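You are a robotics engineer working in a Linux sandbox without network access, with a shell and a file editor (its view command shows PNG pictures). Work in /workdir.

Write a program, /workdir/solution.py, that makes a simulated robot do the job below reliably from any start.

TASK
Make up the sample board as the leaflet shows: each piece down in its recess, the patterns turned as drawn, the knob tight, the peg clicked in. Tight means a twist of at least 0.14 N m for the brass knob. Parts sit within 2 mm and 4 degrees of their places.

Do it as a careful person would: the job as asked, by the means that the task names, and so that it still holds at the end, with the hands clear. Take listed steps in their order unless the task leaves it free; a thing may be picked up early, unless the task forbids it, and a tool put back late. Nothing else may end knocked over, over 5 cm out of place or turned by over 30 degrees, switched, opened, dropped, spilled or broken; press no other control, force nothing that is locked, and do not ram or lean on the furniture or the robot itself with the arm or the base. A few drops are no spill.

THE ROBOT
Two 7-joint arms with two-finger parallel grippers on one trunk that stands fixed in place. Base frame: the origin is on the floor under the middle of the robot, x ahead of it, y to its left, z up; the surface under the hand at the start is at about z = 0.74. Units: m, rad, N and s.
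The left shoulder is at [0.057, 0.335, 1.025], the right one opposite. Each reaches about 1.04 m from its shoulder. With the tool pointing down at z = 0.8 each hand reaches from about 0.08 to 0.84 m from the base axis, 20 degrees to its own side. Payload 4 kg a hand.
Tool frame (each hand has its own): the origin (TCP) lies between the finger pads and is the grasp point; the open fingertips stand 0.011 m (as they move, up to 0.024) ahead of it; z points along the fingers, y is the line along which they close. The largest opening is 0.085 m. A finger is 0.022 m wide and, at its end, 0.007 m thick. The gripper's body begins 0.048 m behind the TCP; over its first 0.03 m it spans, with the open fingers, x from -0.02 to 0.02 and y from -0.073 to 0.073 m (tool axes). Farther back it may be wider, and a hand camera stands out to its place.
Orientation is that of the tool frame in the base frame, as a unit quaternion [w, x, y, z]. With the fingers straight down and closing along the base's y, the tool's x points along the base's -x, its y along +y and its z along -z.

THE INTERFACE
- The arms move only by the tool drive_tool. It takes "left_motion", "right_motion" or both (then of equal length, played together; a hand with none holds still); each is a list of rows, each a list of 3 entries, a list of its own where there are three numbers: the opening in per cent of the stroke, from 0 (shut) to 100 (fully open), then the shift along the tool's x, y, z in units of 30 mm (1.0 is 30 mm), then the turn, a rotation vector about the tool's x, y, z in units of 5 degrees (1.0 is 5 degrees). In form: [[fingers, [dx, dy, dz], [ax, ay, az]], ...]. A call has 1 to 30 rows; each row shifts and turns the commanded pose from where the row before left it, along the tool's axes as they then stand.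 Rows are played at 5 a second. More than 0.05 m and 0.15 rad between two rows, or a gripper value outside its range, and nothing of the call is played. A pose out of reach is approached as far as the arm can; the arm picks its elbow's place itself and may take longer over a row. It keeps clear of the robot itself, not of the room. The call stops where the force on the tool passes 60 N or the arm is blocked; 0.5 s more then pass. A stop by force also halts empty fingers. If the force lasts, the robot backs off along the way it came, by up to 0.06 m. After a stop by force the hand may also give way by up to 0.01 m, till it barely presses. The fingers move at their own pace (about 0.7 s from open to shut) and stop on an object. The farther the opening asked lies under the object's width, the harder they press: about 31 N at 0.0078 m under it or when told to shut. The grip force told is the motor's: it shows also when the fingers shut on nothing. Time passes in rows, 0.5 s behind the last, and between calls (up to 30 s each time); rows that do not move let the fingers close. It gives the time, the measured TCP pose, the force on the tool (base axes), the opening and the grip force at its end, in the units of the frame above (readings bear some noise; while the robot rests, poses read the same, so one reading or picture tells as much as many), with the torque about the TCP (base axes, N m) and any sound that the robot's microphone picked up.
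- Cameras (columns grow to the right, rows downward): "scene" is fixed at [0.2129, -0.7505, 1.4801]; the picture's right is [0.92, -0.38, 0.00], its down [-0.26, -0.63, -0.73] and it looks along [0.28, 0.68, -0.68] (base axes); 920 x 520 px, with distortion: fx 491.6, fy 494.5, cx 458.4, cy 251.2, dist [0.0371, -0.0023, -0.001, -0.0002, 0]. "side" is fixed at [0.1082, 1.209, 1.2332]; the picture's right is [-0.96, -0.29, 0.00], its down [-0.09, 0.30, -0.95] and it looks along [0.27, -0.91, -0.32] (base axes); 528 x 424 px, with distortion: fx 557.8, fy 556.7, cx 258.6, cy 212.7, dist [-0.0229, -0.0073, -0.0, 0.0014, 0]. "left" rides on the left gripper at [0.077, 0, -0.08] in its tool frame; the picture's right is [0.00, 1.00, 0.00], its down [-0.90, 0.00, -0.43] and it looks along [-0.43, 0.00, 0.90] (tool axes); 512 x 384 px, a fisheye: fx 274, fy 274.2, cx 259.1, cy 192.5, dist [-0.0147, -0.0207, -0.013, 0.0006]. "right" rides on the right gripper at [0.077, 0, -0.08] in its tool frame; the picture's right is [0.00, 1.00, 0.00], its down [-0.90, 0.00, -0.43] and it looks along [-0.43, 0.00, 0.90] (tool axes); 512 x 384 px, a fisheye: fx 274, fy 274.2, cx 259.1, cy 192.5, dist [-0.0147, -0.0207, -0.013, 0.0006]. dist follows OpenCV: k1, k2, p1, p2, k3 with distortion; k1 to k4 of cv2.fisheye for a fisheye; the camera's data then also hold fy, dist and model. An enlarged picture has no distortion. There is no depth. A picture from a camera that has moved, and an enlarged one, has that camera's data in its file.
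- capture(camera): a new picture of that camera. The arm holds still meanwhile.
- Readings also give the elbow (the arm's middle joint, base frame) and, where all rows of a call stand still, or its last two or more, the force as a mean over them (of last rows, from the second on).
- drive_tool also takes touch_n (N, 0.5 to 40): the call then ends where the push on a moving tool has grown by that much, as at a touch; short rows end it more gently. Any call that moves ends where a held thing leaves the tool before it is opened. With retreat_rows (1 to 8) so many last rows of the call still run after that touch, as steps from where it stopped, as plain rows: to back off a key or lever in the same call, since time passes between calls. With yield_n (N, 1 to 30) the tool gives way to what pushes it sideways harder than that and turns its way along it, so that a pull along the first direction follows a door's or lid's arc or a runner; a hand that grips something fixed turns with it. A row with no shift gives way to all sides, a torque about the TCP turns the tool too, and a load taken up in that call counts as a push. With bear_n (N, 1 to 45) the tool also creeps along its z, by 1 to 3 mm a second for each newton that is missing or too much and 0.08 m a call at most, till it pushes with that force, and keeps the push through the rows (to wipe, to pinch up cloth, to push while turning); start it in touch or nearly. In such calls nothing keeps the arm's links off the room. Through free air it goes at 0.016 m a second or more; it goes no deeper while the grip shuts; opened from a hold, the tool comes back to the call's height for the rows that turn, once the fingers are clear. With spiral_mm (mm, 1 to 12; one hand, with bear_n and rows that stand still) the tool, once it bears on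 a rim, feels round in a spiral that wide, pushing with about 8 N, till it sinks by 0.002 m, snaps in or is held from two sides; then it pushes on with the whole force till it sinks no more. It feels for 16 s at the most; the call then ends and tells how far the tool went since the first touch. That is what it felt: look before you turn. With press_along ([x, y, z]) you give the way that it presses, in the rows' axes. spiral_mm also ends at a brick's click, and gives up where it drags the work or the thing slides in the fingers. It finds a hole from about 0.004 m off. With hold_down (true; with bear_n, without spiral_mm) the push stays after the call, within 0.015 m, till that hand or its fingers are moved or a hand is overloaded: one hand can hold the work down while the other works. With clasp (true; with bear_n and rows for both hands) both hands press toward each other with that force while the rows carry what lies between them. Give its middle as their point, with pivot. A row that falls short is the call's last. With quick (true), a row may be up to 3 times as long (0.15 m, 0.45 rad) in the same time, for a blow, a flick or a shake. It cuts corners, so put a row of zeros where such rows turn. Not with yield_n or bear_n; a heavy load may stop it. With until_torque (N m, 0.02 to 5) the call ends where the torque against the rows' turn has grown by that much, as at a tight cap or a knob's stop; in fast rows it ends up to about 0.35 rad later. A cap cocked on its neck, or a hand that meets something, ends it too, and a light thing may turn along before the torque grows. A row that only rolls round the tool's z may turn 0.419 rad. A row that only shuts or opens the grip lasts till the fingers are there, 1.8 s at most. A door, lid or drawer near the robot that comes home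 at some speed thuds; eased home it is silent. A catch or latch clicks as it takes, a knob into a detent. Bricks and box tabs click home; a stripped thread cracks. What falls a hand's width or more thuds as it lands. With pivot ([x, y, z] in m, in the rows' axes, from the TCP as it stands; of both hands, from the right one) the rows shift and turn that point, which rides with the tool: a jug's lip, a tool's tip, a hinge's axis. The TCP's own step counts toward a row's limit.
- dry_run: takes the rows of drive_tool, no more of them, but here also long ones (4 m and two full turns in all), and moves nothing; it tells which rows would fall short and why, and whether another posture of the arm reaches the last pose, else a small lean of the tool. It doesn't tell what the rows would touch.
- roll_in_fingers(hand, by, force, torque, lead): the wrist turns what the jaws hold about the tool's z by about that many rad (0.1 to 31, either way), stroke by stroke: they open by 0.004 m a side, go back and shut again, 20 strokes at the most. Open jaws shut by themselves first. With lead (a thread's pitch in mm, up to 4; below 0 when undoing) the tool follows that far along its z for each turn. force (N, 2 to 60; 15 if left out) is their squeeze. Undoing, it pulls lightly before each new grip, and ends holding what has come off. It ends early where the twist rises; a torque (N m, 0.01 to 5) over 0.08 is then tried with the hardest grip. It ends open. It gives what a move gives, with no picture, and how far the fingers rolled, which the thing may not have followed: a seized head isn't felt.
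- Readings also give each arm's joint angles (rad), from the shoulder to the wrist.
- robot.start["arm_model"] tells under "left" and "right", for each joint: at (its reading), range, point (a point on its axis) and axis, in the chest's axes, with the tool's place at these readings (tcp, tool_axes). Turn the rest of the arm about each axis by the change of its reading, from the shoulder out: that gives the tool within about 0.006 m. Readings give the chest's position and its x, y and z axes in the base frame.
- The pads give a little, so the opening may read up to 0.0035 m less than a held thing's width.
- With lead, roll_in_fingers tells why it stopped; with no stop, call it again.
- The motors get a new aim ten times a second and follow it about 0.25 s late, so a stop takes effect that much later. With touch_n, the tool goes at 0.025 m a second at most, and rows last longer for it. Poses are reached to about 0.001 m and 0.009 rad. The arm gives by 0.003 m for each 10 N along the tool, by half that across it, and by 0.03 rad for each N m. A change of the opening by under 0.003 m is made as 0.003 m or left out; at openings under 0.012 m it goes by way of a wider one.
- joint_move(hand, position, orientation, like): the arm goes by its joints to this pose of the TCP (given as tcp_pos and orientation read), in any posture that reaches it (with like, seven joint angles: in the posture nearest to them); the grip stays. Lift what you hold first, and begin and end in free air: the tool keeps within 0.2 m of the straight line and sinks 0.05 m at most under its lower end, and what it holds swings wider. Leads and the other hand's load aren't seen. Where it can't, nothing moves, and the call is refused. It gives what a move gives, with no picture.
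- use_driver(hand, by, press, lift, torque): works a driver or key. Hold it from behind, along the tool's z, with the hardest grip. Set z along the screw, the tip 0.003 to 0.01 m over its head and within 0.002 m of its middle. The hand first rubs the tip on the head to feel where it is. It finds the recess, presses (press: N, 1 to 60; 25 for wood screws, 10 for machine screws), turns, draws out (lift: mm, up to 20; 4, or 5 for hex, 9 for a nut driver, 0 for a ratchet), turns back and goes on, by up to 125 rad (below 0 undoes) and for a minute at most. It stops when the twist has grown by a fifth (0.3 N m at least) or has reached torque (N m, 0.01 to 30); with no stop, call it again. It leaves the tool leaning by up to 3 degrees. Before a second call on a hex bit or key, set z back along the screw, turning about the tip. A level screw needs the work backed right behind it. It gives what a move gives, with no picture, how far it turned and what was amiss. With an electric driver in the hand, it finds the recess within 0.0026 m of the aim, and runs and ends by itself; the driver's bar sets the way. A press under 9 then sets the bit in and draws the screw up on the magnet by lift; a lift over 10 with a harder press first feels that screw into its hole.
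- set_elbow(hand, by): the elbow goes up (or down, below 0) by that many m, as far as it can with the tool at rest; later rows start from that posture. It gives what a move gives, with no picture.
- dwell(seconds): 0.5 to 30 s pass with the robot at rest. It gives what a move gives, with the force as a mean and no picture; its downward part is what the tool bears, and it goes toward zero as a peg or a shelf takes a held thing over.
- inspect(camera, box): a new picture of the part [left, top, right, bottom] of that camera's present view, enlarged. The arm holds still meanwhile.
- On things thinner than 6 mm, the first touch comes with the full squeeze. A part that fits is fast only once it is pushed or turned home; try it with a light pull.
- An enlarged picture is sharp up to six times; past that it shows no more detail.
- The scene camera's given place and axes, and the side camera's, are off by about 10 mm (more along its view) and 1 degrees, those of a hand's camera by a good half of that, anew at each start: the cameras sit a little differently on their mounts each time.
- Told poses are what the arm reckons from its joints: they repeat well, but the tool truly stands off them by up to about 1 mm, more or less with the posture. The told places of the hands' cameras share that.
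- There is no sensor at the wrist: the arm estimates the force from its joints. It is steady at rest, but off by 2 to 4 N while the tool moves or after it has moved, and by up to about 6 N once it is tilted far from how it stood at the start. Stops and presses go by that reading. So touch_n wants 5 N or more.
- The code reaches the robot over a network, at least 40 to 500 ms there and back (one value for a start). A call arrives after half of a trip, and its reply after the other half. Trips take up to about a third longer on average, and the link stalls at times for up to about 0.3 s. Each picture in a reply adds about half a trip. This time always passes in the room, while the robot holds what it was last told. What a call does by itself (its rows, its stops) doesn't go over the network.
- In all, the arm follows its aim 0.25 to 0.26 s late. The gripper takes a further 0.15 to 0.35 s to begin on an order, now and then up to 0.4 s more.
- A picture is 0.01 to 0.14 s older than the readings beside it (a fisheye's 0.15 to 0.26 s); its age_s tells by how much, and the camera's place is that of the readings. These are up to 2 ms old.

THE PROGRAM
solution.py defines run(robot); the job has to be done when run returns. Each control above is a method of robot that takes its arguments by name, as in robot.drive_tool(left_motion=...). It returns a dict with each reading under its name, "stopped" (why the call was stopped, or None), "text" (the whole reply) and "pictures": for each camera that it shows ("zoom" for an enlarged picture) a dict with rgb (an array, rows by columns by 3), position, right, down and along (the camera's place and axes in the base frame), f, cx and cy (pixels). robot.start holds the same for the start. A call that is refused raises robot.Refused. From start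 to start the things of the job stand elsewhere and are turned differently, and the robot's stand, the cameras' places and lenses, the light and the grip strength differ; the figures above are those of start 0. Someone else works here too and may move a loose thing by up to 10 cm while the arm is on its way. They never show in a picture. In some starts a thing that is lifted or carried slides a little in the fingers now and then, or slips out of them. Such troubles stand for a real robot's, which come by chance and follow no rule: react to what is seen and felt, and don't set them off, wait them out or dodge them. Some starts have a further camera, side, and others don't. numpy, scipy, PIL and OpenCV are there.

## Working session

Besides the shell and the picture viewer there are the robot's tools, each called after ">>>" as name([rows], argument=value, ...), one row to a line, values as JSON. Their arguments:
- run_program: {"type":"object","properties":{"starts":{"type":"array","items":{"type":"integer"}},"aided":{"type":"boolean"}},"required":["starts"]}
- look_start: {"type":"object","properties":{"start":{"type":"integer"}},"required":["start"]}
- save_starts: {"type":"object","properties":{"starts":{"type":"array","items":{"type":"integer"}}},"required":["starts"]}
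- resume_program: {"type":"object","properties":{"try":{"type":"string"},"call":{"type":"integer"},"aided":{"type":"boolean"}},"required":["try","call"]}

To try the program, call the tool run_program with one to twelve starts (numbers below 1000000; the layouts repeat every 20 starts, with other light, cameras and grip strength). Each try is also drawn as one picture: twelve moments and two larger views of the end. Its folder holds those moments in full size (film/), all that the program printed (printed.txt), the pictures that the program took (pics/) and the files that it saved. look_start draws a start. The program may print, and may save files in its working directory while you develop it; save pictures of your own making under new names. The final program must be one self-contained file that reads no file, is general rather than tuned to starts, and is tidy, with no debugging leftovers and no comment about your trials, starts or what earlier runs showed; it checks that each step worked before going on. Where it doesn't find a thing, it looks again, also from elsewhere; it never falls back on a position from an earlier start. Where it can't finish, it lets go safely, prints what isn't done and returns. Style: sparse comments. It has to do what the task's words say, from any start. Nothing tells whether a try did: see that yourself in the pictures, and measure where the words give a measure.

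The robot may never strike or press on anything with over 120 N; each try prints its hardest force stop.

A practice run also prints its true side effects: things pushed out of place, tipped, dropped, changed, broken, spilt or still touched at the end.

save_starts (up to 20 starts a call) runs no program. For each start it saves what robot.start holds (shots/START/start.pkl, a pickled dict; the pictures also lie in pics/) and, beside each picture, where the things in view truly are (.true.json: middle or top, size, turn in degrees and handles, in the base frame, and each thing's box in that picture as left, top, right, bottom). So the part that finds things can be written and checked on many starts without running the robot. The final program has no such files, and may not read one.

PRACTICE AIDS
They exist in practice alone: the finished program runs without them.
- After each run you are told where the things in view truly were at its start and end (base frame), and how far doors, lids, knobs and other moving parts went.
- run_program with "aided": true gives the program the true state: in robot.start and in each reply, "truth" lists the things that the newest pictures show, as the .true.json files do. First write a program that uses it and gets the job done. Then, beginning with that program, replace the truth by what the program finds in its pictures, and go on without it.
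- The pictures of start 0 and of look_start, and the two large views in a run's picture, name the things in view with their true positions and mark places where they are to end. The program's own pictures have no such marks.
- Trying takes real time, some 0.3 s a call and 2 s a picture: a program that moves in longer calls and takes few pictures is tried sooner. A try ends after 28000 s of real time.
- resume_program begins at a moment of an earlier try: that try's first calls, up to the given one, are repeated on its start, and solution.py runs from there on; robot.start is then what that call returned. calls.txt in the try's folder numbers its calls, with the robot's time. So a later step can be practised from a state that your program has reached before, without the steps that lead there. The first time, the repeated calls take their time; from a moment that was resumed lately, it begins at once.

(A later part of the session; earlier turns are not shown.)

```bash
cd /workdir/dev && cat p1_geometry.py p2_kit.py
```

```text
"""Makes up the sample board: finds the parts with the hand cameras and fits them step by step."""
import functools
import itertools

import cv2
import numpy as np
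from scipy.linalg import block_diag
from scipy.optimize import least_squares
from scipy.spatial import ConvexHull
from scipy.spatial.transform import Rotation

MM = 1e-3
DEG = np.pi / 180
X, Y, Z = np.eye(3)


# ---------------------------------------------------------------- geometry

def pose(rotation=np.eye(3), place=(0, 0, 0)):
    T = np.eye(4)
    T[:3, :3], T[:3, 3] = rotation, place
    return T


def shift(x=0.0, y=0.0, z=0.0):
    return pose(place=(x, y, z))


def turn(vector):
    return pose(cv2.Rodrigues(np.array(vector, float))[0])


def rotvec(T):
    return Rotation.from_matrix(T[:3, :3]).as_rotvec()


def inv(T):
    return pose(T[:3, :3].T, -T[:3, :3].T @ T[:3, 3])


def apply(T, points):
    return np.asarray(points) @ T[:3, :3].T + T[:3, 3]


def norm(v):
    return np.linalg.norm(v, axis=-1)


def unit(v):
    return v / (norm(v)[..., None] + 1e-12)


def wrap(angle, period=2 * np.pi):
    return (angle + period / 2) % period - period / 2


def heading(v):
    return np.arctan2(v[1], v[0])


def compass(angle):
    return np.array([np.cos(angle), np.sin(angle), 0.0])


def swing(a, b):
    """Shortest rotation vector that takes direction a to direction b."""
    axis = np.cross(a, b)
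    return unit(axis) * np.arctan2(norm(axis), a @ b)


def tilt(T):
    return np.arccos(np.clip(T[2, 2], -1, 1))


def nudged(T, step):
    """T shifted by step[:3] and turned about its own origin by step[3:], in base axes."""
    return pose(turn(step[3:])[:3, :3] @ T[:3, :3], T[:3, 3] + step[:3])


def block(xs, ys, zs):
    return np.array(list(itertools.product(xs, ys, zs)), float) * MM


def slab(length, width, height):
    return block(*[(-s / 2, s / 2) for s in (length, width, height)])


def lathed(*rings):
    angles = np.arange(28) * np.pi / 14
    return np.array([(r * np.cos(a), r * np.sin(a), z) for r, z in rings for a in angles]) * MM


class Solid:
    """A union of convex parts, with points sampled along their edges."""
    lit_outside = False

    def __init__(self, *parts, spacing=2.5 * MM):
        self.parts = parts
        self.corners = np.vstack(parts)
        self.size = np.ptp(self.corners, axis=0)
        self.planes, samples = [], []
        for index, vertices in enumerate(parts):
            hull = ConvexHull(vertices)
            self.planes.append(np.unique(hull.equations.round(6), axis=0))
            for a, neighbours in enumerate(hull.neighbors):
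                for b in neighbours[neighbours > a]:
                    na, nb = hull.equations[[a, b], :3]
                    if na @ nb < 0.9999:
                        p, q = vertices[np.intersect1d(hull.simplices[a], hull.simplices[b])]
                        n = max(1, int(norm((q - p) / spacing)))
                        samples += [np.r_[p + (q - p) * (k + 0.5) / n, unit(q - p), na, nb, index] for k in range(n)]
        self.points, self.tangents, self.na, self.nb, owner = np.split(np.array(samples), [3, 6, 9, 12], axis=1)
        self.owner = owner.ravel()
        self.sharp = (self.na * self.nb).sum(1) < 0.8
        self.contours = [self]

    def hides(self, eye, points, owner=-1, margin=-0.05 * MM):
        """Which points lie behind the solid as seen from the eye (all in its own frame)."""
        hidden = np.zeros(len(points), bool)
        for index, planes in enumerate(self.planes):
            start = points @ planes[:, :3].T + planes[:, 3] - margin
            rate = (eye - points) @ planes[:, :3].T + 1e-12
            at = -start / rate
            enter = np.where(rate < 0, at, 0).max(1)
            leave = np.where(rate > 0, at, 1).min(1)
            hidden |= (enter < leave) & (owner != index)
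        return hidden

    def edges(self, eye):
        ray = eye - self.points
        a, b = (ray * self.na).sum(1) > 0, (ray * self.nb).sum(1) > 0
        keep = np.flatnonzero((a != b) | (a & self.sharp))
        if len(self.parts) > 1:
            keep = keep[~self.hides(eye, self.points[keep], self.owner[keep])]
        return self.points[keep], self.tangents[keep]

    def distance(self, points):
        return np.min([(points @ p[:, :3].T + p[:, 3]).max(-1) for p in self.planes], axis=0)

    def heights(self, T, points):
        """The height of the upper surface over or under each point; 0 where there is none."""
        tops = []
        for planes in self.planes:
            planes = planes @ inv(T)
            level = points[:, :2] @ planes[:, :2].T + planes[:, 3]
            top = (-level / planes[:, 2].clip(1e-9))[:, planes[:, 2] > 0.01].min(1)
            tops.append(np.where((level + top[:, None] * planes[:, 2]).max(1) < 1e-4, top, 0))
        return np.max(tops, axis=0)


class Slab(Solid):
    """A flat piece. A lit side face merges with its top in a picture, a shaded one with its shadow."""

    def __init__(self, length, width, height=12, bevel=0.25, spacing=2.4 * MM):
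        super().__init__(slab(length - bevel, width - bevel, height), spacing=spacing)
        self.contours = [Contour(self, lit) for lit in itertools.product((0, 1), (0, 1), (1,))]


class Contour:
    """The line round those faces of a slab that are lit, given by the axes that they face along."""
    lit_outside = False

    def __init__(self, solid, lit):
        self.solid, self.lit = solid, lit

    def edges(self, eye):
        s = self.solid
        a, b = ((((eye - s.points) * n).sum(1) > 0) & (np.abs(n) @ self.lit > 0.5) for n in (s.na, s.nb))
        return s.points[a != b], s.tangents[a != b]


class Rims:
    """The edges of rectangles in the plane z = 0, darker inside: of recesses, and the far ones of an outline."""
    lit_outside = True

    def __init__(self, recesses, outline=()):
        self.rectangles = np.array([*recesses, *outline]) * MM
        samples = []
        for index, (u, v, width, height) in enumerate(self.rectangles):
            corners = (u, v, 0) + np.array([(-1, -1, 0), (1, -1, 0), (1, 1, 0), (-1, 1, 0)]) * (width, height, 0) / 2
            for p, q in zip(corners, np.roll(corners, -1, axis=0)):
                along = np.linspace(0.08, 0.92, int(np.clip(norm(q - p) / (3 * MM), 8, 40)))
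                samples += [np.r_[p + (q - p) * t, unit(q - p), index < len(recesses)] for t in along]
        self.points, self.tangents, self.inner = np.split(np.array(samples), [3, 6], axis=1)

    def edges(self, eye):
        keep = (self.inner.ravel() > 0) | (np.cross(self.points - eye, self.tangents)[:, 2] > 0)
        return self.points[keep], self.tangents[keep]

    def contain(self, points):
        return (np.abs(points[:, None, :2] - self.rectangles[:, :2]) < self.rectangles[:, 2:] / 2).all(2).any(1)


def lowest(solids):
    return min(apply(T, solid.corners)[:, 2].min() for solid, T in solids)


def gap(these, those, enough=0.02):
    """The least distance between two lists of placed solids, counted up to `enough`."""
    least = enough
    for (a, A), (b, B) in itertools.product(these, those):
        T = inv(B) @ A
        corners = apply(T, a.corners)
        if np.maximum(corners.min(0) - b.corners.max(0), b.corners.min(0) - corners.max(0)).max() < least:
            least = min(least, b.distance(np.vstack([corners, apply(T, a.points)])).min(),
                        a.distance(apply(inv(T), b.points)).min())
    return least


# ---------------------------------------------------------------- the hand's shape

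STROKE = 85 * MM
DOWN = turn(np.pi * Y)
MOUNT = pose(np.array([[0, 1, 0], [-0.90259, 0, -0.43051], [-0.43051, 0, 0.90259]]).T, (0.077, 0, -0.08))
FINGER = Solid(np.vstack([block((-11.5, 11.5), (-0.5, 7.5), (0.5,)), block((-11.5, 11.5), (-0.5, 13), (-19,)),
                          block((-11.5, 11.5), (-0.5, 16), (-38,))]),
               np.vstack([block((-14, 14), (3, 22), (-36,)), block((-20, 20), (1, 34), (-48, -62))]), spacing=4 * MM)
PALM = Solid(block((-21, 21), (15, 66), (-48, -80)), block((-21, 21), (-15, -66), (-48, -80)),
             block((-21, 21), (-15, 15), (-56, -80)), lathed((38, -72), (48, -110), (48, -330)),
             block((40, 102), (-28, 28), (-72, -145)), block((-58, -30), (-28, 28), (-78, -125)), spacing=15 * MM)


def tip_length(opening):
    """How far the fingertips stand ahead of the TCP; they swing on links."""
    return np.sqrt(0.0571 ** 2 - (opening / 2 - 0.0058) ** 2) - 0.033


def hand_solids(tool, opening):
    finger = shift(0, opening / 2, tip_length(opening))
    return [(FINGER, tool @ finger), (FINGER, tool @ turn(np.pi * Z) @ finger), (PALM, tool)]


# ---------------------------------------------------------------- the kit (mm; u right and v up in the leaflet's plan)

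BOARD_HEIGHT, RECESS_DEPTH, MAT_HEIGHT, STUD_HEIGHT = 19 * MM, 5 * MM, 9 * MM, 12 * MM
# About this far over the board lies the top of a part that has come down on it or on another part.
STACKED = 17 * MM
BOARD = Solid(block((-143, 143), (-145, 145), (-19, 0)), spacing=5 * MM)
STUD = Solid(lathed((3, 0), (3, 11), (2, 12)), spacing=0.7 * MM)
LEAFLET = Slab(420, 297, 2, spacing=0.01)
TILE, PAINT = Slab(45, 45), Slab(60, 40)
# The trim's short ends count as much in a fit as its sides: they alone fix its place lengthwise.
TRIM = Slab(195, 12, bevel=0.4, spacing=(6 * MM, 0.5 * MM, 2.4 * MM))
SHAPES = {
    "white tile": TILE, "patterned tile": TILE, "cream sample": PAINT, "yellow sample": PAINT, "orange sample": PAINT,
    "trim": TRIM, "marble sample": Slab(52, 40, 14), "wood sample": Slab(70, 40, 14),
    "knob": Solid(lathed((14.1, -1.3), (16, 0.6), (16, 10.7), (14.15, 13)), lathed((8.7, -15.3), (8.7, -1.3)),
                  spacing=1.6 * MM),
    "peg": Solid(lathed((12, 14), (12, 18.15), (11.3, 19)), lathed((7.5, -7.6), (7.5, 14)),
                 block((-7.75, 7.75), (-7.75, 7.75), (-19, -7.6)), spacing=1.6 * MM),
}
# Rounded edges make a flat part look this much smaller than it is.
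EDGE_SHRINK = 0.0045
LYING = {"knob": 90, "peg": 82}
# Lab colours, once the picture is balanced so that the board has this grey.
BOARD_GREY = 94
COLOURS = {
    "white tile": (81, 2, 6), "patterned tile": (76, 0, 44), "marble sample": (68, 2, 3), "wood sample": (66, 6, 23),
    "cream sample": (78, 1, 16), "yellow sample": (75, -3, 59), "orange sample": (62, 16, 54),
}
BACKS = {TILE: (52, 20, 27), PAINT: (57, 7, 25)}
# The paints' green and blue, as shares of their red.
PAINTS = {"cream sample": (0.88, 0.65), "yellow sample": (0.78, 0.2), "orange sample": (0.61, 0.22)}
COLUMNS = (-105, -55, -5, 45)
RECESSES = (
    [(u, 103, 61.7, 41.7) for u in (-97, -30, 37)] + [(u, v, 46.7, 46.7) for v in (42, -48, -110) for u in COLUMNS]
    + [(-30, -3, 196.6, 13.7), (108, -22, 41.7, 53.7), (108, -97.5, 41.7, 71.7), (108, 103, 17.6, 17.6)]
)
OUTLINE = [(0, 0, 286.4, 290.4)]
RIMS, SOCKET = Rims(RECESSES), Rims(RECESSES[-1:])
STUD_PLACE = shift(108.2 * MM, 42 * MM)
LANDMARKS = {"knob": (STUD, STUD_PLACE), "peg": (SOCKET, np.eye(4))}

# Over its seat: the height at which a part meets the rim, that under which it has entered, and the push (N).
FITS = {"flat": (RECESS_DEPTH, 2.7 * MM, 5), "knob": (STUD_HEIGHT, 9 * MM, 9), "peg": (RECESS_DEPTH, 3.4 * MM, 9)}
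# The stud's pitch (mm) and the twist that the knob is given (N m).
THREAD_PITCH, TIGHT = 1.0, 0.22

# The leaflet's steps: kind, u, v and the allowed turns. A patterned tile's disc is centred on its corner (+x, +y).
ANY_TURN = (0, 90, 180, 270)
STEPS = (
    [("trim", -30, -3, (0, 180))] + [("white tile", u, v, ANY_TURN) for v in (-48, -110) for u in COLUMNS],
    [(kind, u, 103, (0, 180)) for kind, u in (("cream sample", -97), ("yellow sample", -30), ("orange sample", 37))]
    + [("patterned tile", u, 42, (angle,)) for u, angle in zip(COLUMNS, (270, 180, 0, 90))],
    [("marble sample", 108, -22, (90, 270)), ("wood sample", 108, -97.5, (90, 270)),
     ("knob", 108, 42, range(0, 360, 30)), ("peg", 108, 103, ANY_TURN)],
)
```

```bash
cd /workdir/dev && cat p6_plan.py p5_hand.py
```

```text
# ---------------------------------------------------------------- ways to hold and to place

PICK_SPARES, PLACE_SPARES = (16, 10, 6), (5,)


class Hold:
    """A way to grip a part: the tool's pose in the part's frame.

    The tool is turned `about` the part's z and leans by `lean` (degrees) about the line between the pads,
    which passes through `pinch`. The fingertips end at `tips` from there, along the tool's x and z (mm)."""

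    def __init__(self, about, lean, width, pinch, tips, cost, final):
        self.T = (turn(about * DEG * Z) @ shift(*np.array(pinch) * MM) @ turn(lean * DEG * Y) @ DOWN
                  @ shift(tips[0] * MM, 0, tips[1] * MM - tip_length(width)))
        self.lean, self.width, self.cost, self.final = lean, width, cost, final

    def squared(self, grasp):
        """A part's pose in the tool's frame once the pads have centred it and lined it up."""
        return nudged(grasp, np.r_[0, -grasp[1, 3], 0, swing(grasp[:3, :3] @ self.T[:3, 1], Y)])


def flat_holds(shape):
    """The steep holds among them serve to turn a fallen part face up, a quarter turn at a time."""
    length, width, height = shape.size
    leans = (0, 10, -10, 20, -20, 33, -33, 45, -45, 90, -90, 135, -135)
    for about, (along, across) in zip(ANY_TURN, ((length, width), (width, length)) * 2):
        for lean, off in itertools.product(leans if across < 0.075 else (), (0, 1, -1)):
            upright = abs(lean) <= 20
            # The trim is put in only with its far end in the camera's sight.
            final = upright and (shape is not TRIM or off <= (0 if lean >= 0 else -1))
            level = height / MM / 2 - (6 if upright else 9) + 11 * abs(np.sin(lean * DEG))
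            pinch = (off * max(9, along / MM / 8) - 5 * np.sign(lean), 0, level * np.sign(90 - abs(lean)))
            yield Hold(about, lean, across, pinch, (0, 0), min(abs(lean) / 10, 2.5) + abs(off), final)


def round_holds(kind):
    """The steep holds among them serve to stand a part up, a quarter turn at a time."""
    for leans, width, height, (aside, ahead), cost in ROUND_HOLDS[kind]:
        for lean, about in itertools.product({*leans, *np.negative(leans)}, range(0, 360, 90 if width == 16 else 30)):
            # The peg is put in only with its foot in the camera's sight.
            final = lean in (0, -15)
            yield Hold(about, lean, width * MM, (0, 0, height), (np.sign(lean) * aside, ahead), cost, final)


# Leans, width, height of the pinch, fingertips, cost.
ROUND_HOLDS = {
    "knob": [((0, 25, 35, 45, 60, 85), 32, 6, (0, 7.5), 0), ((135, 180), 18, -12, (2, 5.5), 0)],
    "peg": [((0, 82), 24, 16, (0, 8), 0), ((15,), 24, 16, (0, 8), 1.5), ((30, 40, 50), 24, 16, (-3.5, 6), 0),
            ((40, 50), 24, 16, (-3.5, 4), 5), ((60, 82, 105), 16, -6, (0, 5), 1), ((135, 180), 16, -13, (6, 4), 0)],
}
HOLDS = {kind: list(round_holds(kind) if kind in ROUND_HOLDS else flat_holds(SHAPES[kind])) for kind in SHAPES}


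class Slot:
    def __init__(self, kind, u, v, turns):
        self.kind, self.part, self.adoptions = kind, None, 0
        height = -SHAPES[kind].corners[:, 2].min() - (0 if kind == "knob" else RECESS_DEPTH)
        self.seats = [shift(u * MM, v * MM, height) @ turn(angle * DEG * Z) for angle in turns]


def backed(tool, by):
    return tool @ shift(z=-by)


def crowding(bench, part, tool, width, spares):
    """How tight it is round the open fingers (0 for roomy, infinite for no room), and the opening to use."""
    near = [(s, T) for s, T in bench.solids(part) if s is LEAFLET or s.distance(apply(inv(T), tool[:3, 3])) < 0.2]
    options = [(2 * (4 / side - 1) + 2 * (spares[0] / spare - 1), side * MM, min(width + spare * MM, STROKE))
               for spare in spares for side in (4, 2.5, 1.2)]
    for cost, side, opening in sorted(options):
        poses = [shift(*side * compass(a * DEG)) @ tool for a in ANY_TURN] + [backed(tool, d) for d in (0.015, 0.05)]
        sweep = [hand_solids(T, opening) for T in poses] + [hand_solids(tool, width), [(PALM, shift(z=-5 * MM) @ tool)]]
        if all(lowest(solids) > bench.table + 0.2 * MM and gap(solids, near, MM) > 0.2 * MM for solids in sweep):
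            return cost, opening
    return np.inf, STROKE


def cheapest(options, surcharge):
    """The option of least cost plus surcharge, working out as few surcharges as may be; None if all are infinite."""
    best, least = None, np.inf
    for option in sorted(options, key=lambda o: o[0]):
        if option[0] >= least:
            break
        total = option[0] + surcharge(*option[1:])
        if total < least:
            best, least = option[1:], total
    return best


class Planner:
    """Chooses the next move toward filling one of some slots of one kind, with the bench as it is now."""

    def __init__(self, bench, hands, slots, daring=False):
        self.bench, self.hands, self.slots, self.kind, self.daring = bench, hands, slots, slots[0].kind, daring
        self.pick_cost, self.seatings = functools.cache(self.pick_cost), functools.cache(self.seatings)

    @staticmethod
    def effort(hand, tool):
        slant = np.pi - tilt(tool)
        if slant > 1 or abs(tool[2, 1]) > 0.6:
            return np.inf
        return hand.strain(tool) + 4 * slant ** 2 + (slant > 0.5 and min(hand.strain(shift(z=0.05) @ tool) / 2, 8))

    def grips(self, part):
        """The holds in which a hand can reach a part, with their costs."""
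        for hand, hold in itertools.product(self.hands, HOLDS[part.kind]):
            cost = hold.cost + self.effort(hand, part.T @ hold.T) + 0.5 * hand.parked
            if cost < np.inf:
                yield cost, hand, hold

    def fresh_grips(self, part):
        """The same, with a surcharge on the hands and holds that have lately been tried."""
        return [(cost + 3 * hand.tried.count(hold) + 0.5 * len(hand.tried), hand, hold)
                for cost, hand, hold in self.grips(part) if len(hand.tried) < 5 or self.daring]

    def pick_cost(self, part, hold):
        cost = crowding(self.bench, part, part.T @ hold.T, hold.width, PICK_SPARES)[0]
        return cost if cost < 4 or self.daring else np.inf

    def seatings(self, hand, hold):
        """The seats to which a hand can bring a part in this hold, with their costs."""
        if not hold.final:
            return []
        tools = [(self.bench.board @ seat @ hold.T, slot, seat) for slot in self.slots for seat in slot.seats]
        options = [(hand.strain(tool) + norm(tool[:3, 3] - hand.shoulder), slot, seat) for tool, slot, seat in tools]
        return [option for option in options if option[0] < np.inf]

    def lodged(self):
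        """A loose part that lies in one of the slots: slot, part and seat; or None. No knob is pulled off its stud."""
        for slot, part in itertools.product(self.slots, self.bench.loose):
            for seat in slot.seats if part.kind == slot.kind else ():
                off = inv(self.bench.board @ seat) @ part.T
                on_stud = part.kind == "knob" and tilt(off) < 15 * DEG
                sunk = off[2, 3] < 3.5 * MM and norm(rotvec(off)) < (5 if part.flat else 15) * DEG
                if norm(off[:2, 3]) < 4 * MM and (on_stud or sunk and slot.adoptions < 2):
                    return slot, part, seat
        return None

    def direct(self):
        """The easiest way to take a part straight to a slot: hand, part, hold, slot and seat; or None."""
        bench, options = self.bench, []
        for part in (p for p in bench.loose if p.kind == self.kind):
            for cost, hand, hold in self.fresh_grips(part):
                cost, roll = cost - 10 * bench.on_board(part), hand.posture(part.T @ hold.T)[2]
                for more, slot, seat in self.seatings(hand, hold):
                    rolling = abs(hand.posture(bench.board @ seat @ hold.T)[2] - roll)
                    options.append((cost + more + rolling / 10, hand, part, hold, slot, seat))

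        def surcharge(hand, part, hold, slot, seat):
            T, in_the_way = bench.board @ seat, placed(p for p in bench.loose if p is not part)
            if self.pick_cost(part, hold) == np.inf or gap([(part.shape, shift(z=6 * MM) @ T)], in_the_way) < MM:
                return np.inf
            return self.pick_cost(part, hold) + crowding(bench, part, T @ hold.T, hold.width, PLACE_SPARES)[0]
        return cheapest(options, surcharge)

    def resting_places(self, part):
        """Roomy places on the mats, as parts in the stances worth having, with their costs."""
        bench = self.bench
        mats = [(T @ shift(z=MAT_HEIGHT / 2), mat.size[:2] / 2 - 0.05) for mat, T in bench.mats]
        beside = [(bench.board @ shift(u, 0, -BOARD_HEIGHT), (0.04, 0.08)) for u in (-0.28, 0.28)]
        spots = np.vstack([raster(T, *half, 0.04).reshape(-1, 3) for T, half in mats or beside])
        things = [(BOARD, bench.board)] + bench.leaflet + placed(bench.parts(but=part))
        room = np.min([s.distance(apply(inv(T), spots + 5 * MM * Z)) for s, T in things], axis=0)
        room -= norm(part.shape.size[:2]) / 2
        stances = [(0, np.eye(4))]
        if not part.flat:
            stances += [(20, turn(-LYING[part.kind] * DEG * Y) @ turn(a * DEG * Z)) for a in (0, 180)] + [(40, DOWN)]
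        elif not part.face_up:
            stances += [(20, turn(-90 * DEG * Y) @ turn(a * DEG * Z)) for a in ANY_TURN]
        if STANCE: stances = [(0, turn(-STANCE[0] * DEG * Y) @ turn(a * DEG * Z)) for a in ANY_TURN]  #D
        turns = [(cost, turn(yaw * DEG * Z) @ T) for cost, T in stances for yaw in range(0, 360, 30)]
        turns = [(cost, shift(z=-lowest([(part.shape, T)])) @ T) for cost, T in turns]
        return [(cost + 100 * max(0, 0.05 - free) + norm(spot - part.place), Part(part.kind, shift(*spot) @ T))
                for spot, free in zip(spots, room) if free > 5 * MM for cost, T in turns]

    def outlook(self, part, rest):
        """0 if the part can be fitted or righted next once it rests so, or is not wanted yet."""
        if part.kind != self.kind or tilt(rest.T) > 2:
            return 0
        useful = self.seatings if tilt(rest.T) < 0.5 else lambda _, hold: 30 < abs(hold.lean) < 50
        holds = {hold for cost, hand, hold in self.grips(rest)
                 if cost < 6.5 and abs((rest.T @ hold.T)[2, 1]) < 0.1 and useful(hand, hold)}
        return 0 if any(crowding(self.bench, part, rest.T @ h.T, h.width, PICK_SPARES)[0] < 2 for h in holds) else 50

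    def detour(self, part, grips):
        """The best way to put a part down elsewhere: hand, hold and the part's pose there; or None."""
        places, outlook, options = self.resting_places(part), functools.cache(self.outlook), []
        for cost, hand, hold in grips:
            # Turned about its own axis, a round part lies down with the fingers on either side.
            spin = turn((0 if part.flat else np.pi / 2 - heading(hold.T[:3, 1])) * Z)
            options += [(cost + more + self.effort(hand, rest.T @ spin @ hold.T), hand, hold, rest.T @ spin, rest)
                        for more, rest in places]

        def surcharge(hand, hold, T, rest):
            return outlook(part, rest) + crowding(self.bench, part, T @ hold.T, hold.width, (12,))[0]
        choice = cheapest(options, surcharge)
        return choice and choice[:3]

    def preparation(self):
        """A move that clears the way, stands the part up or brings it in reach: part, hand, hold and pose; or None."""
        loose = self.bench.loose
        wanted = [p for p in loose if p.kind == self.kind]
        fingers = [solid for p in wanted for _, _, hold in sorted(self.grips(p), key=lambda g: g[0])[:4]
                   for solid in hand_solids(p.T @ hold.T, hold.width + 12 * MM)]
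        neighbours = [p for p in loose if gap(fingers, placed([p])) < 4 * MM]
        for part in dict.fromkeys([p for p in loose if self.bench.on_board(p)] + wanted + neighbours):
            groups = {}
            for grip in self.fresh_grips(part):
                groups.setdefault((grip[1], grip[2].lean), []).append((grip[0], *grip))
            grips = [cheapest(group, lambda _, __, hold: self.pick_cost(part, hold)) for group in groups.values()]
            grips = [(cost + self.pick_cost(part, hold), hand, hold) for cost, hand, hold in filter(None, grips)]
            if choice := self.detour(part, grips):
                return part, *choice
        return None


# ---------------------------------------------------------------- the arms

UPPER_ARM, FOREARM, WRIST_TO_TCP = 0.4208, 0.3143, 0.3095
ROLL_LIMIT = np.pi + 0.12


class Trouble(Exception):
    """A step did not work out; `place` is where things may now lie otherwise than thought."""

    def __init__(self, message, place=None):
        super().__init__(message)
        self.place = place


def tool_pose(place, facing, lean=(0, 0, 0)):
    """The tool pointing down with its camera toward the heading `facing`, then leant by a rotation vector."""
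    return shift(*place) @ turn(lean) @ turn((facing + np.pi) * Z) @ DOWN


def lean_and_facing(T):
    lean = swing(-Z, T[:3, 2])
    return lean, heading(turn(-lean)[:3, :3] @ T[:3, 0])


class Hand:
    def __init__(self, robot, name):
        self.robot, self.name = robot, name
        self.side = 1 if name == "left" else -1
        self.shoulder = np.add(robot.start["chest position"], robot.start["arm_model"][name]["point"][1])
        self.rest = np.array([0.3, 0.21 * self.side, -0.02])
        self.correction, self.greys = np.eye(4), [[BOARD_GREY] * 3]
        self.part, self.hold, self.grasp, self.tried = None, None, None, []
        self.biases, self.heard, self.parked = [np.zeros(3)], "", False
        self.read(robot.start)
        self.aim, self.width = self.at, STROKE

    def read(self, reply):
        w, x, y, z = reply[f"{self.name}_orientation"]
        self.reading = pose(Rotation.from_quat([x, y, z, w]).as_matrix(), reply[f"{self.name}_tcp_pos"])
        self.at = nudged(self.reading, np.r_[0, 0, 0, np.mean(self.biases, axis=0)])
        self.opening = reply[f"{self.name}_opening"]
        self.force = np.array(reply[f"{self.name}_force"])
        self.heard += str(reply.get("heard") or "")
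        self.joints = np.array(reply[f"{self.name}_joint angles"])
        self.last_joint = -self.side * self.joints[6]

    def solids(self, tool):
        held = [(self.part.shape, tool @ self.grasp)] if self.part else []
        return hand_solids(tool, self.opening if self.part else self.width) + held

    def posture(self, T):
        """Stretch of the arm, bend of the wrist, roll of the last joint and twist of the forearm, with the elbow up."""
        arm = apply(T, -WRIST_TO_TCP * Z) - self.shoulder
        stretch, out = norm(arm), unit(arm)
        up = unit(Z - out[2] * out)
        cos = np.clip((stretch ** 2 + FOREARM ** 2 - UPPER_ARM ** 2) / (2 * stretch * FOREARM), -1, 1)
        sin = np.sqrt(1 - cos ** 2)
        forearm = (cos * out - sin * up) @ T[:3, :3]
        twist = np.arctan2(compass(heading(out) + np.pi / 2) @ T[:3, 2], -(sin * out + cos * up) @ T[:3, 2])
        return stretch, np.arccos(np.clip(forearm[2], -1, 1)), heading(forearm), twist

    def strain(self, T):
        """0 for an easy pose, infinite for one out of reach."""
        stretch, bend, roll, twist = self.posture(T)
        mirrored = apply(T, [-WRIST_TO_TCP * Z, 0 * Z]) * (1, -1, 1)
        from_other_arm = min((mirrored - self.shoulder) @ unit(self.side * np.cross(self.rest, Z)))
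        if not (0.27 < stretch < 0.722 and 0.2 < bend < 1.95 and abs(twist) < 1.2 and from_other_arm > 0.26):
            return np.inf
        across = self.side * mirrored[0, 1]
        return (max(0, stretch - 0.69) / 0.03 + max(0, abs(roll) - 2.6) / 0.5 + max(0, across - 0.15) / 0.04
                + max(0, 0.5 - bend, bend - 1.75) / 0.2 + twist ** 2)

    def route(self, goals, step=0.045, spin=0.14):
        """Poses row by row through the goals, turning the way round that the last joint allows."""
        poses, start = [], self.aim
        roll = self.last_joint + wrap(self.posture(start)[2] - self.last_joint)
        for goal in goals:
            (lean0, facing0), (lean1, facing1) = lean_and_facing(start), lean_and_facing(goal)
            way = goal[:3, 3] - start[:3, 3]
            if poses and np.allclose(goal, start):
                continue

            def between(t, turned):
                return tool_pose(start[:3, 3] + t * way, facing0 + turned, lean0 + t * (lean1 - lean0))

            options = []
            for sweep in wrap(facing1 - facing0) + np.array([0, 2, -2]) * np.pi:
                rolls = np.unwrap([roll] + [self.posture(between(t, t * sweep))[2] for t in np.linspace(0, 1, 9)])
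                beyond = abs(rolls[-1]) > (ROLL_LIMIT + 0.25 if abs(sweep) < 0.3 and norm(way[:2]) < 0.06 else np.pi)
                options.append((beyond, abs(sweep), sweep, rolls[-1]))
            _, _, sweep, roll = min(options)
            leaning = norm(lean1 - lean0)
            n = int(max(norm(way) / step, leaning / (0.7 * spin))) + 1
            blended = np.clip(sweep, -(n * spin - leaning), n * spin - leaning)
            rolling = int(np.ceil(abs(sweep - blended) / (2.7 * spin)))
            steps = [(1 / n, blended / n)] * n
            steps[n // 2:n // 2] = [(0, (sweep - blended) / max(rolling, 1))] * rolling
            poses += [between(t, turned) for t, turned in np.cumsum(steps, axis=0)]
            start = goal
        return poses

    def rows(self, poses):
        steps = [inv(a) @ b for a, b in zip([self.aim] + poses, poses)]
        percent = float(min(100 * self.width / STROKE, 100))
        return [[percent, (step[:3, 3] / 0.03).round(6).tolist(), (rotvec(step) / (5 * DEG)).round(6).tolist()]
                for step in steps]

    def play(self, poses, **options):
        """Drives through the poses and returns the last reply."""
        for first in range(0, len(poses), 30):
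            chunk = poses[first:first + 30]
            reply = self.robot.drive_tool(**{f"{self.name}_motion": self.rows(chunk)}, **options)
            self.read(reply)
            miss = np.r_[self.at[:3, 3] - chunk[-1][:3, 3], rotvec(self.at @ inv(chunk[-1]))]
            short, free = reply["stopped"] or not self.is_at(chunk[-1]), norm(self.force) < 8
            # Rows add to the commanded pose, about which the reached pose scatters and from which a load bends it.
            self.aim = self.at if reply["stopped"] or short and free else nudged(chunk[-1], 0.3 * free * miss)
            if self.part and self.opening < self.hold.width - 5.5 * MM:
                lost, self.part = self.part, None
                raise Trouble(f"the {lost.kind} slipped out of the fingers", apply(self.at, self.grasp[:3, 3]))
            if short:
                break
        return reply

    def is_at(self, T):
        miss = inv(T) @ self.at
        return norm(miss[:3, 3]) < 4 * MM and norm(rotvec(miss)) < 0.04

    def move(self, *goals):
        """Goes through the goals to the last, leaving out one on the way if it is out of reach."""
        for _ in range(3):
            reply = self.play(self.route(goals) + [goals[-1]])
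            if self.is_at(goals[-1]):
                return
            note('  short', self.name, (self.at - goals[-1])[:3, 3] / MM, rotvec(inv(goals[-1]) @ self.at) / DEG, reply['stopped'], np.array(reply[self.name + '_joint angles']), np.array(self.posture(self.at)) * 100)  #D
            if reply["stopped"]:
                break
            beyond_nearest = np.argmin([norm((T - self.at)[:3, 3]).round(3) for T in goals[::-1]])
            goals = goals[-max(beyond_nearest, 1):]
        raise Trouble(f"the {self.name} hand was held up on its way", self.at[:3, 3])

    def unwind(self):
        """Takes an arm that has wound itself up toward its joints' ends high up and into the plain posture."""
        if np.abs(self.joints[[0, 2, 4]]).max() < 2.2 and self.joints[1] > -0.3 and self.joints[5] > 0:
            return
        note('UNWIND', self.name, self.joints)  #D
        high = self.within_reach(shift(z=max(0, self.shoulder[2] - 0.04 - self.aim[2, 3])) @ self.aim)
        # With the upper arm upright, the joints change over while the tool hardly moves.
        goal = self.within_reach(tool_pose(high[:3, 3], lean_and_facing(high)[1]), 0.42)
        self.play(self.route([high, goal]))
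        x, y, z, w = Rotation.from_matrix(goal[:3, :3]).as_quat().tolist()
        self.read(self.robot.joint_move(hand=self.name, position=goal[:3, 3].tolist(), orientation=[w, x, y, z],
                                        like=[0, 0.2, 0, 1.9, 0, 1.0, -self.side * float(self.posture(goal)[2])]))
        self.aim = self.at
        note(' unwound', self.joints)  #D

    def feel(self, *goals, force=5.0, step=2 * MM):
        """Goes through the goals until something is touched; tells whether it was."""
        return bool(self.play(self.route(goals, step, 0.03), touch_n=force)["stopped"])

    def feel_round(self, force):
        """Rubs what is held in a small spiral until it sinks in."""
        self.play([self.aim] * 2, bear_n=force, spiral_mm=2.5)
        self.aim = self.at

    def grip(self, width):
        self.width = float(np.clip(width, 0, STROKE))
        self.play([self.aim] * 2)

    def let_go(self):
        spare, self.part = 6 * MM if self.part.flat else 12 * MM, None
        self.grip(self.opening + spare)

    def roll(self, turns, torque):
        """Screws what is between the fingers, on or off; tells whether the twist rose to the torque."""
        lead = THREAD_PITCH if turns > 0 else -THREAD_PITCH
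        reply = self.robot.roll_in_fingers(hand=self.name, by=2 * np.pi * turns, lead=lead, torque=torque)
        self.read(reply)
        self.aim, self.width = self.at, self.opening
        return "torque asked" in (reply["stopped"] or "")

    def camera(self, tool):
        return tool @ MOUNT @ self.correction

    def look(self, point, radius):
        """An enlarged picture of what lies within the radius about a point."""
        wide = View(self.robot.start["pictures"][self.name])
        local = apply(inv(self.camera(self.at)), point)
        middle, half = wide.pixels(local), min(wide.f * np.arctan(radius / norm(local)), wide.extent[1] / 2)
        middle = np.clip(middle, half, wide.extent - half)
        box = [int(v) for v in np.r_[middle - half, middle + half]]
        picture = self.robot.inspect(camera=self.name, box=box)["pictures"]["zoom"]
        view = View(picture, BOARD_GREY / np.median(np.vstack(self.greys), axis=0))
        # The camera's axes are told more finely than the tool's.
        view.tool = pose(view.T[:3, :3] @ MOUNT[:3, :3].T, self.at[:3, 3])
        self.biases.append(rotvec(view.tool @ inv(self.reading)))
        view.T, view.blockers = self.camera(view.tool), hand_solids(view.tool, self.opening)
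        return view

    def within_reach(self, T, reach=0.705):
        """The pose, drawn toward the shoulder as far as need be."""
        inward = unit((self.shoulder - T[:3, 3]) * (1, 1, 0))
        for _ in range(120):
            if self.posture(T)[0] < reach:
                break
            T = shift(*0.005 * inward) @ T
        return T

    def over(self, place, roll):
        """The tool upright at a place, its last joint at the given roll."""
        return self.within_reach(tool_pose(place, heading(place - self.shoulder) + roll))

    def rise(self, by):
        self.move(self.within_reach(shift(z=by) @ self.aim, 0.728))
```

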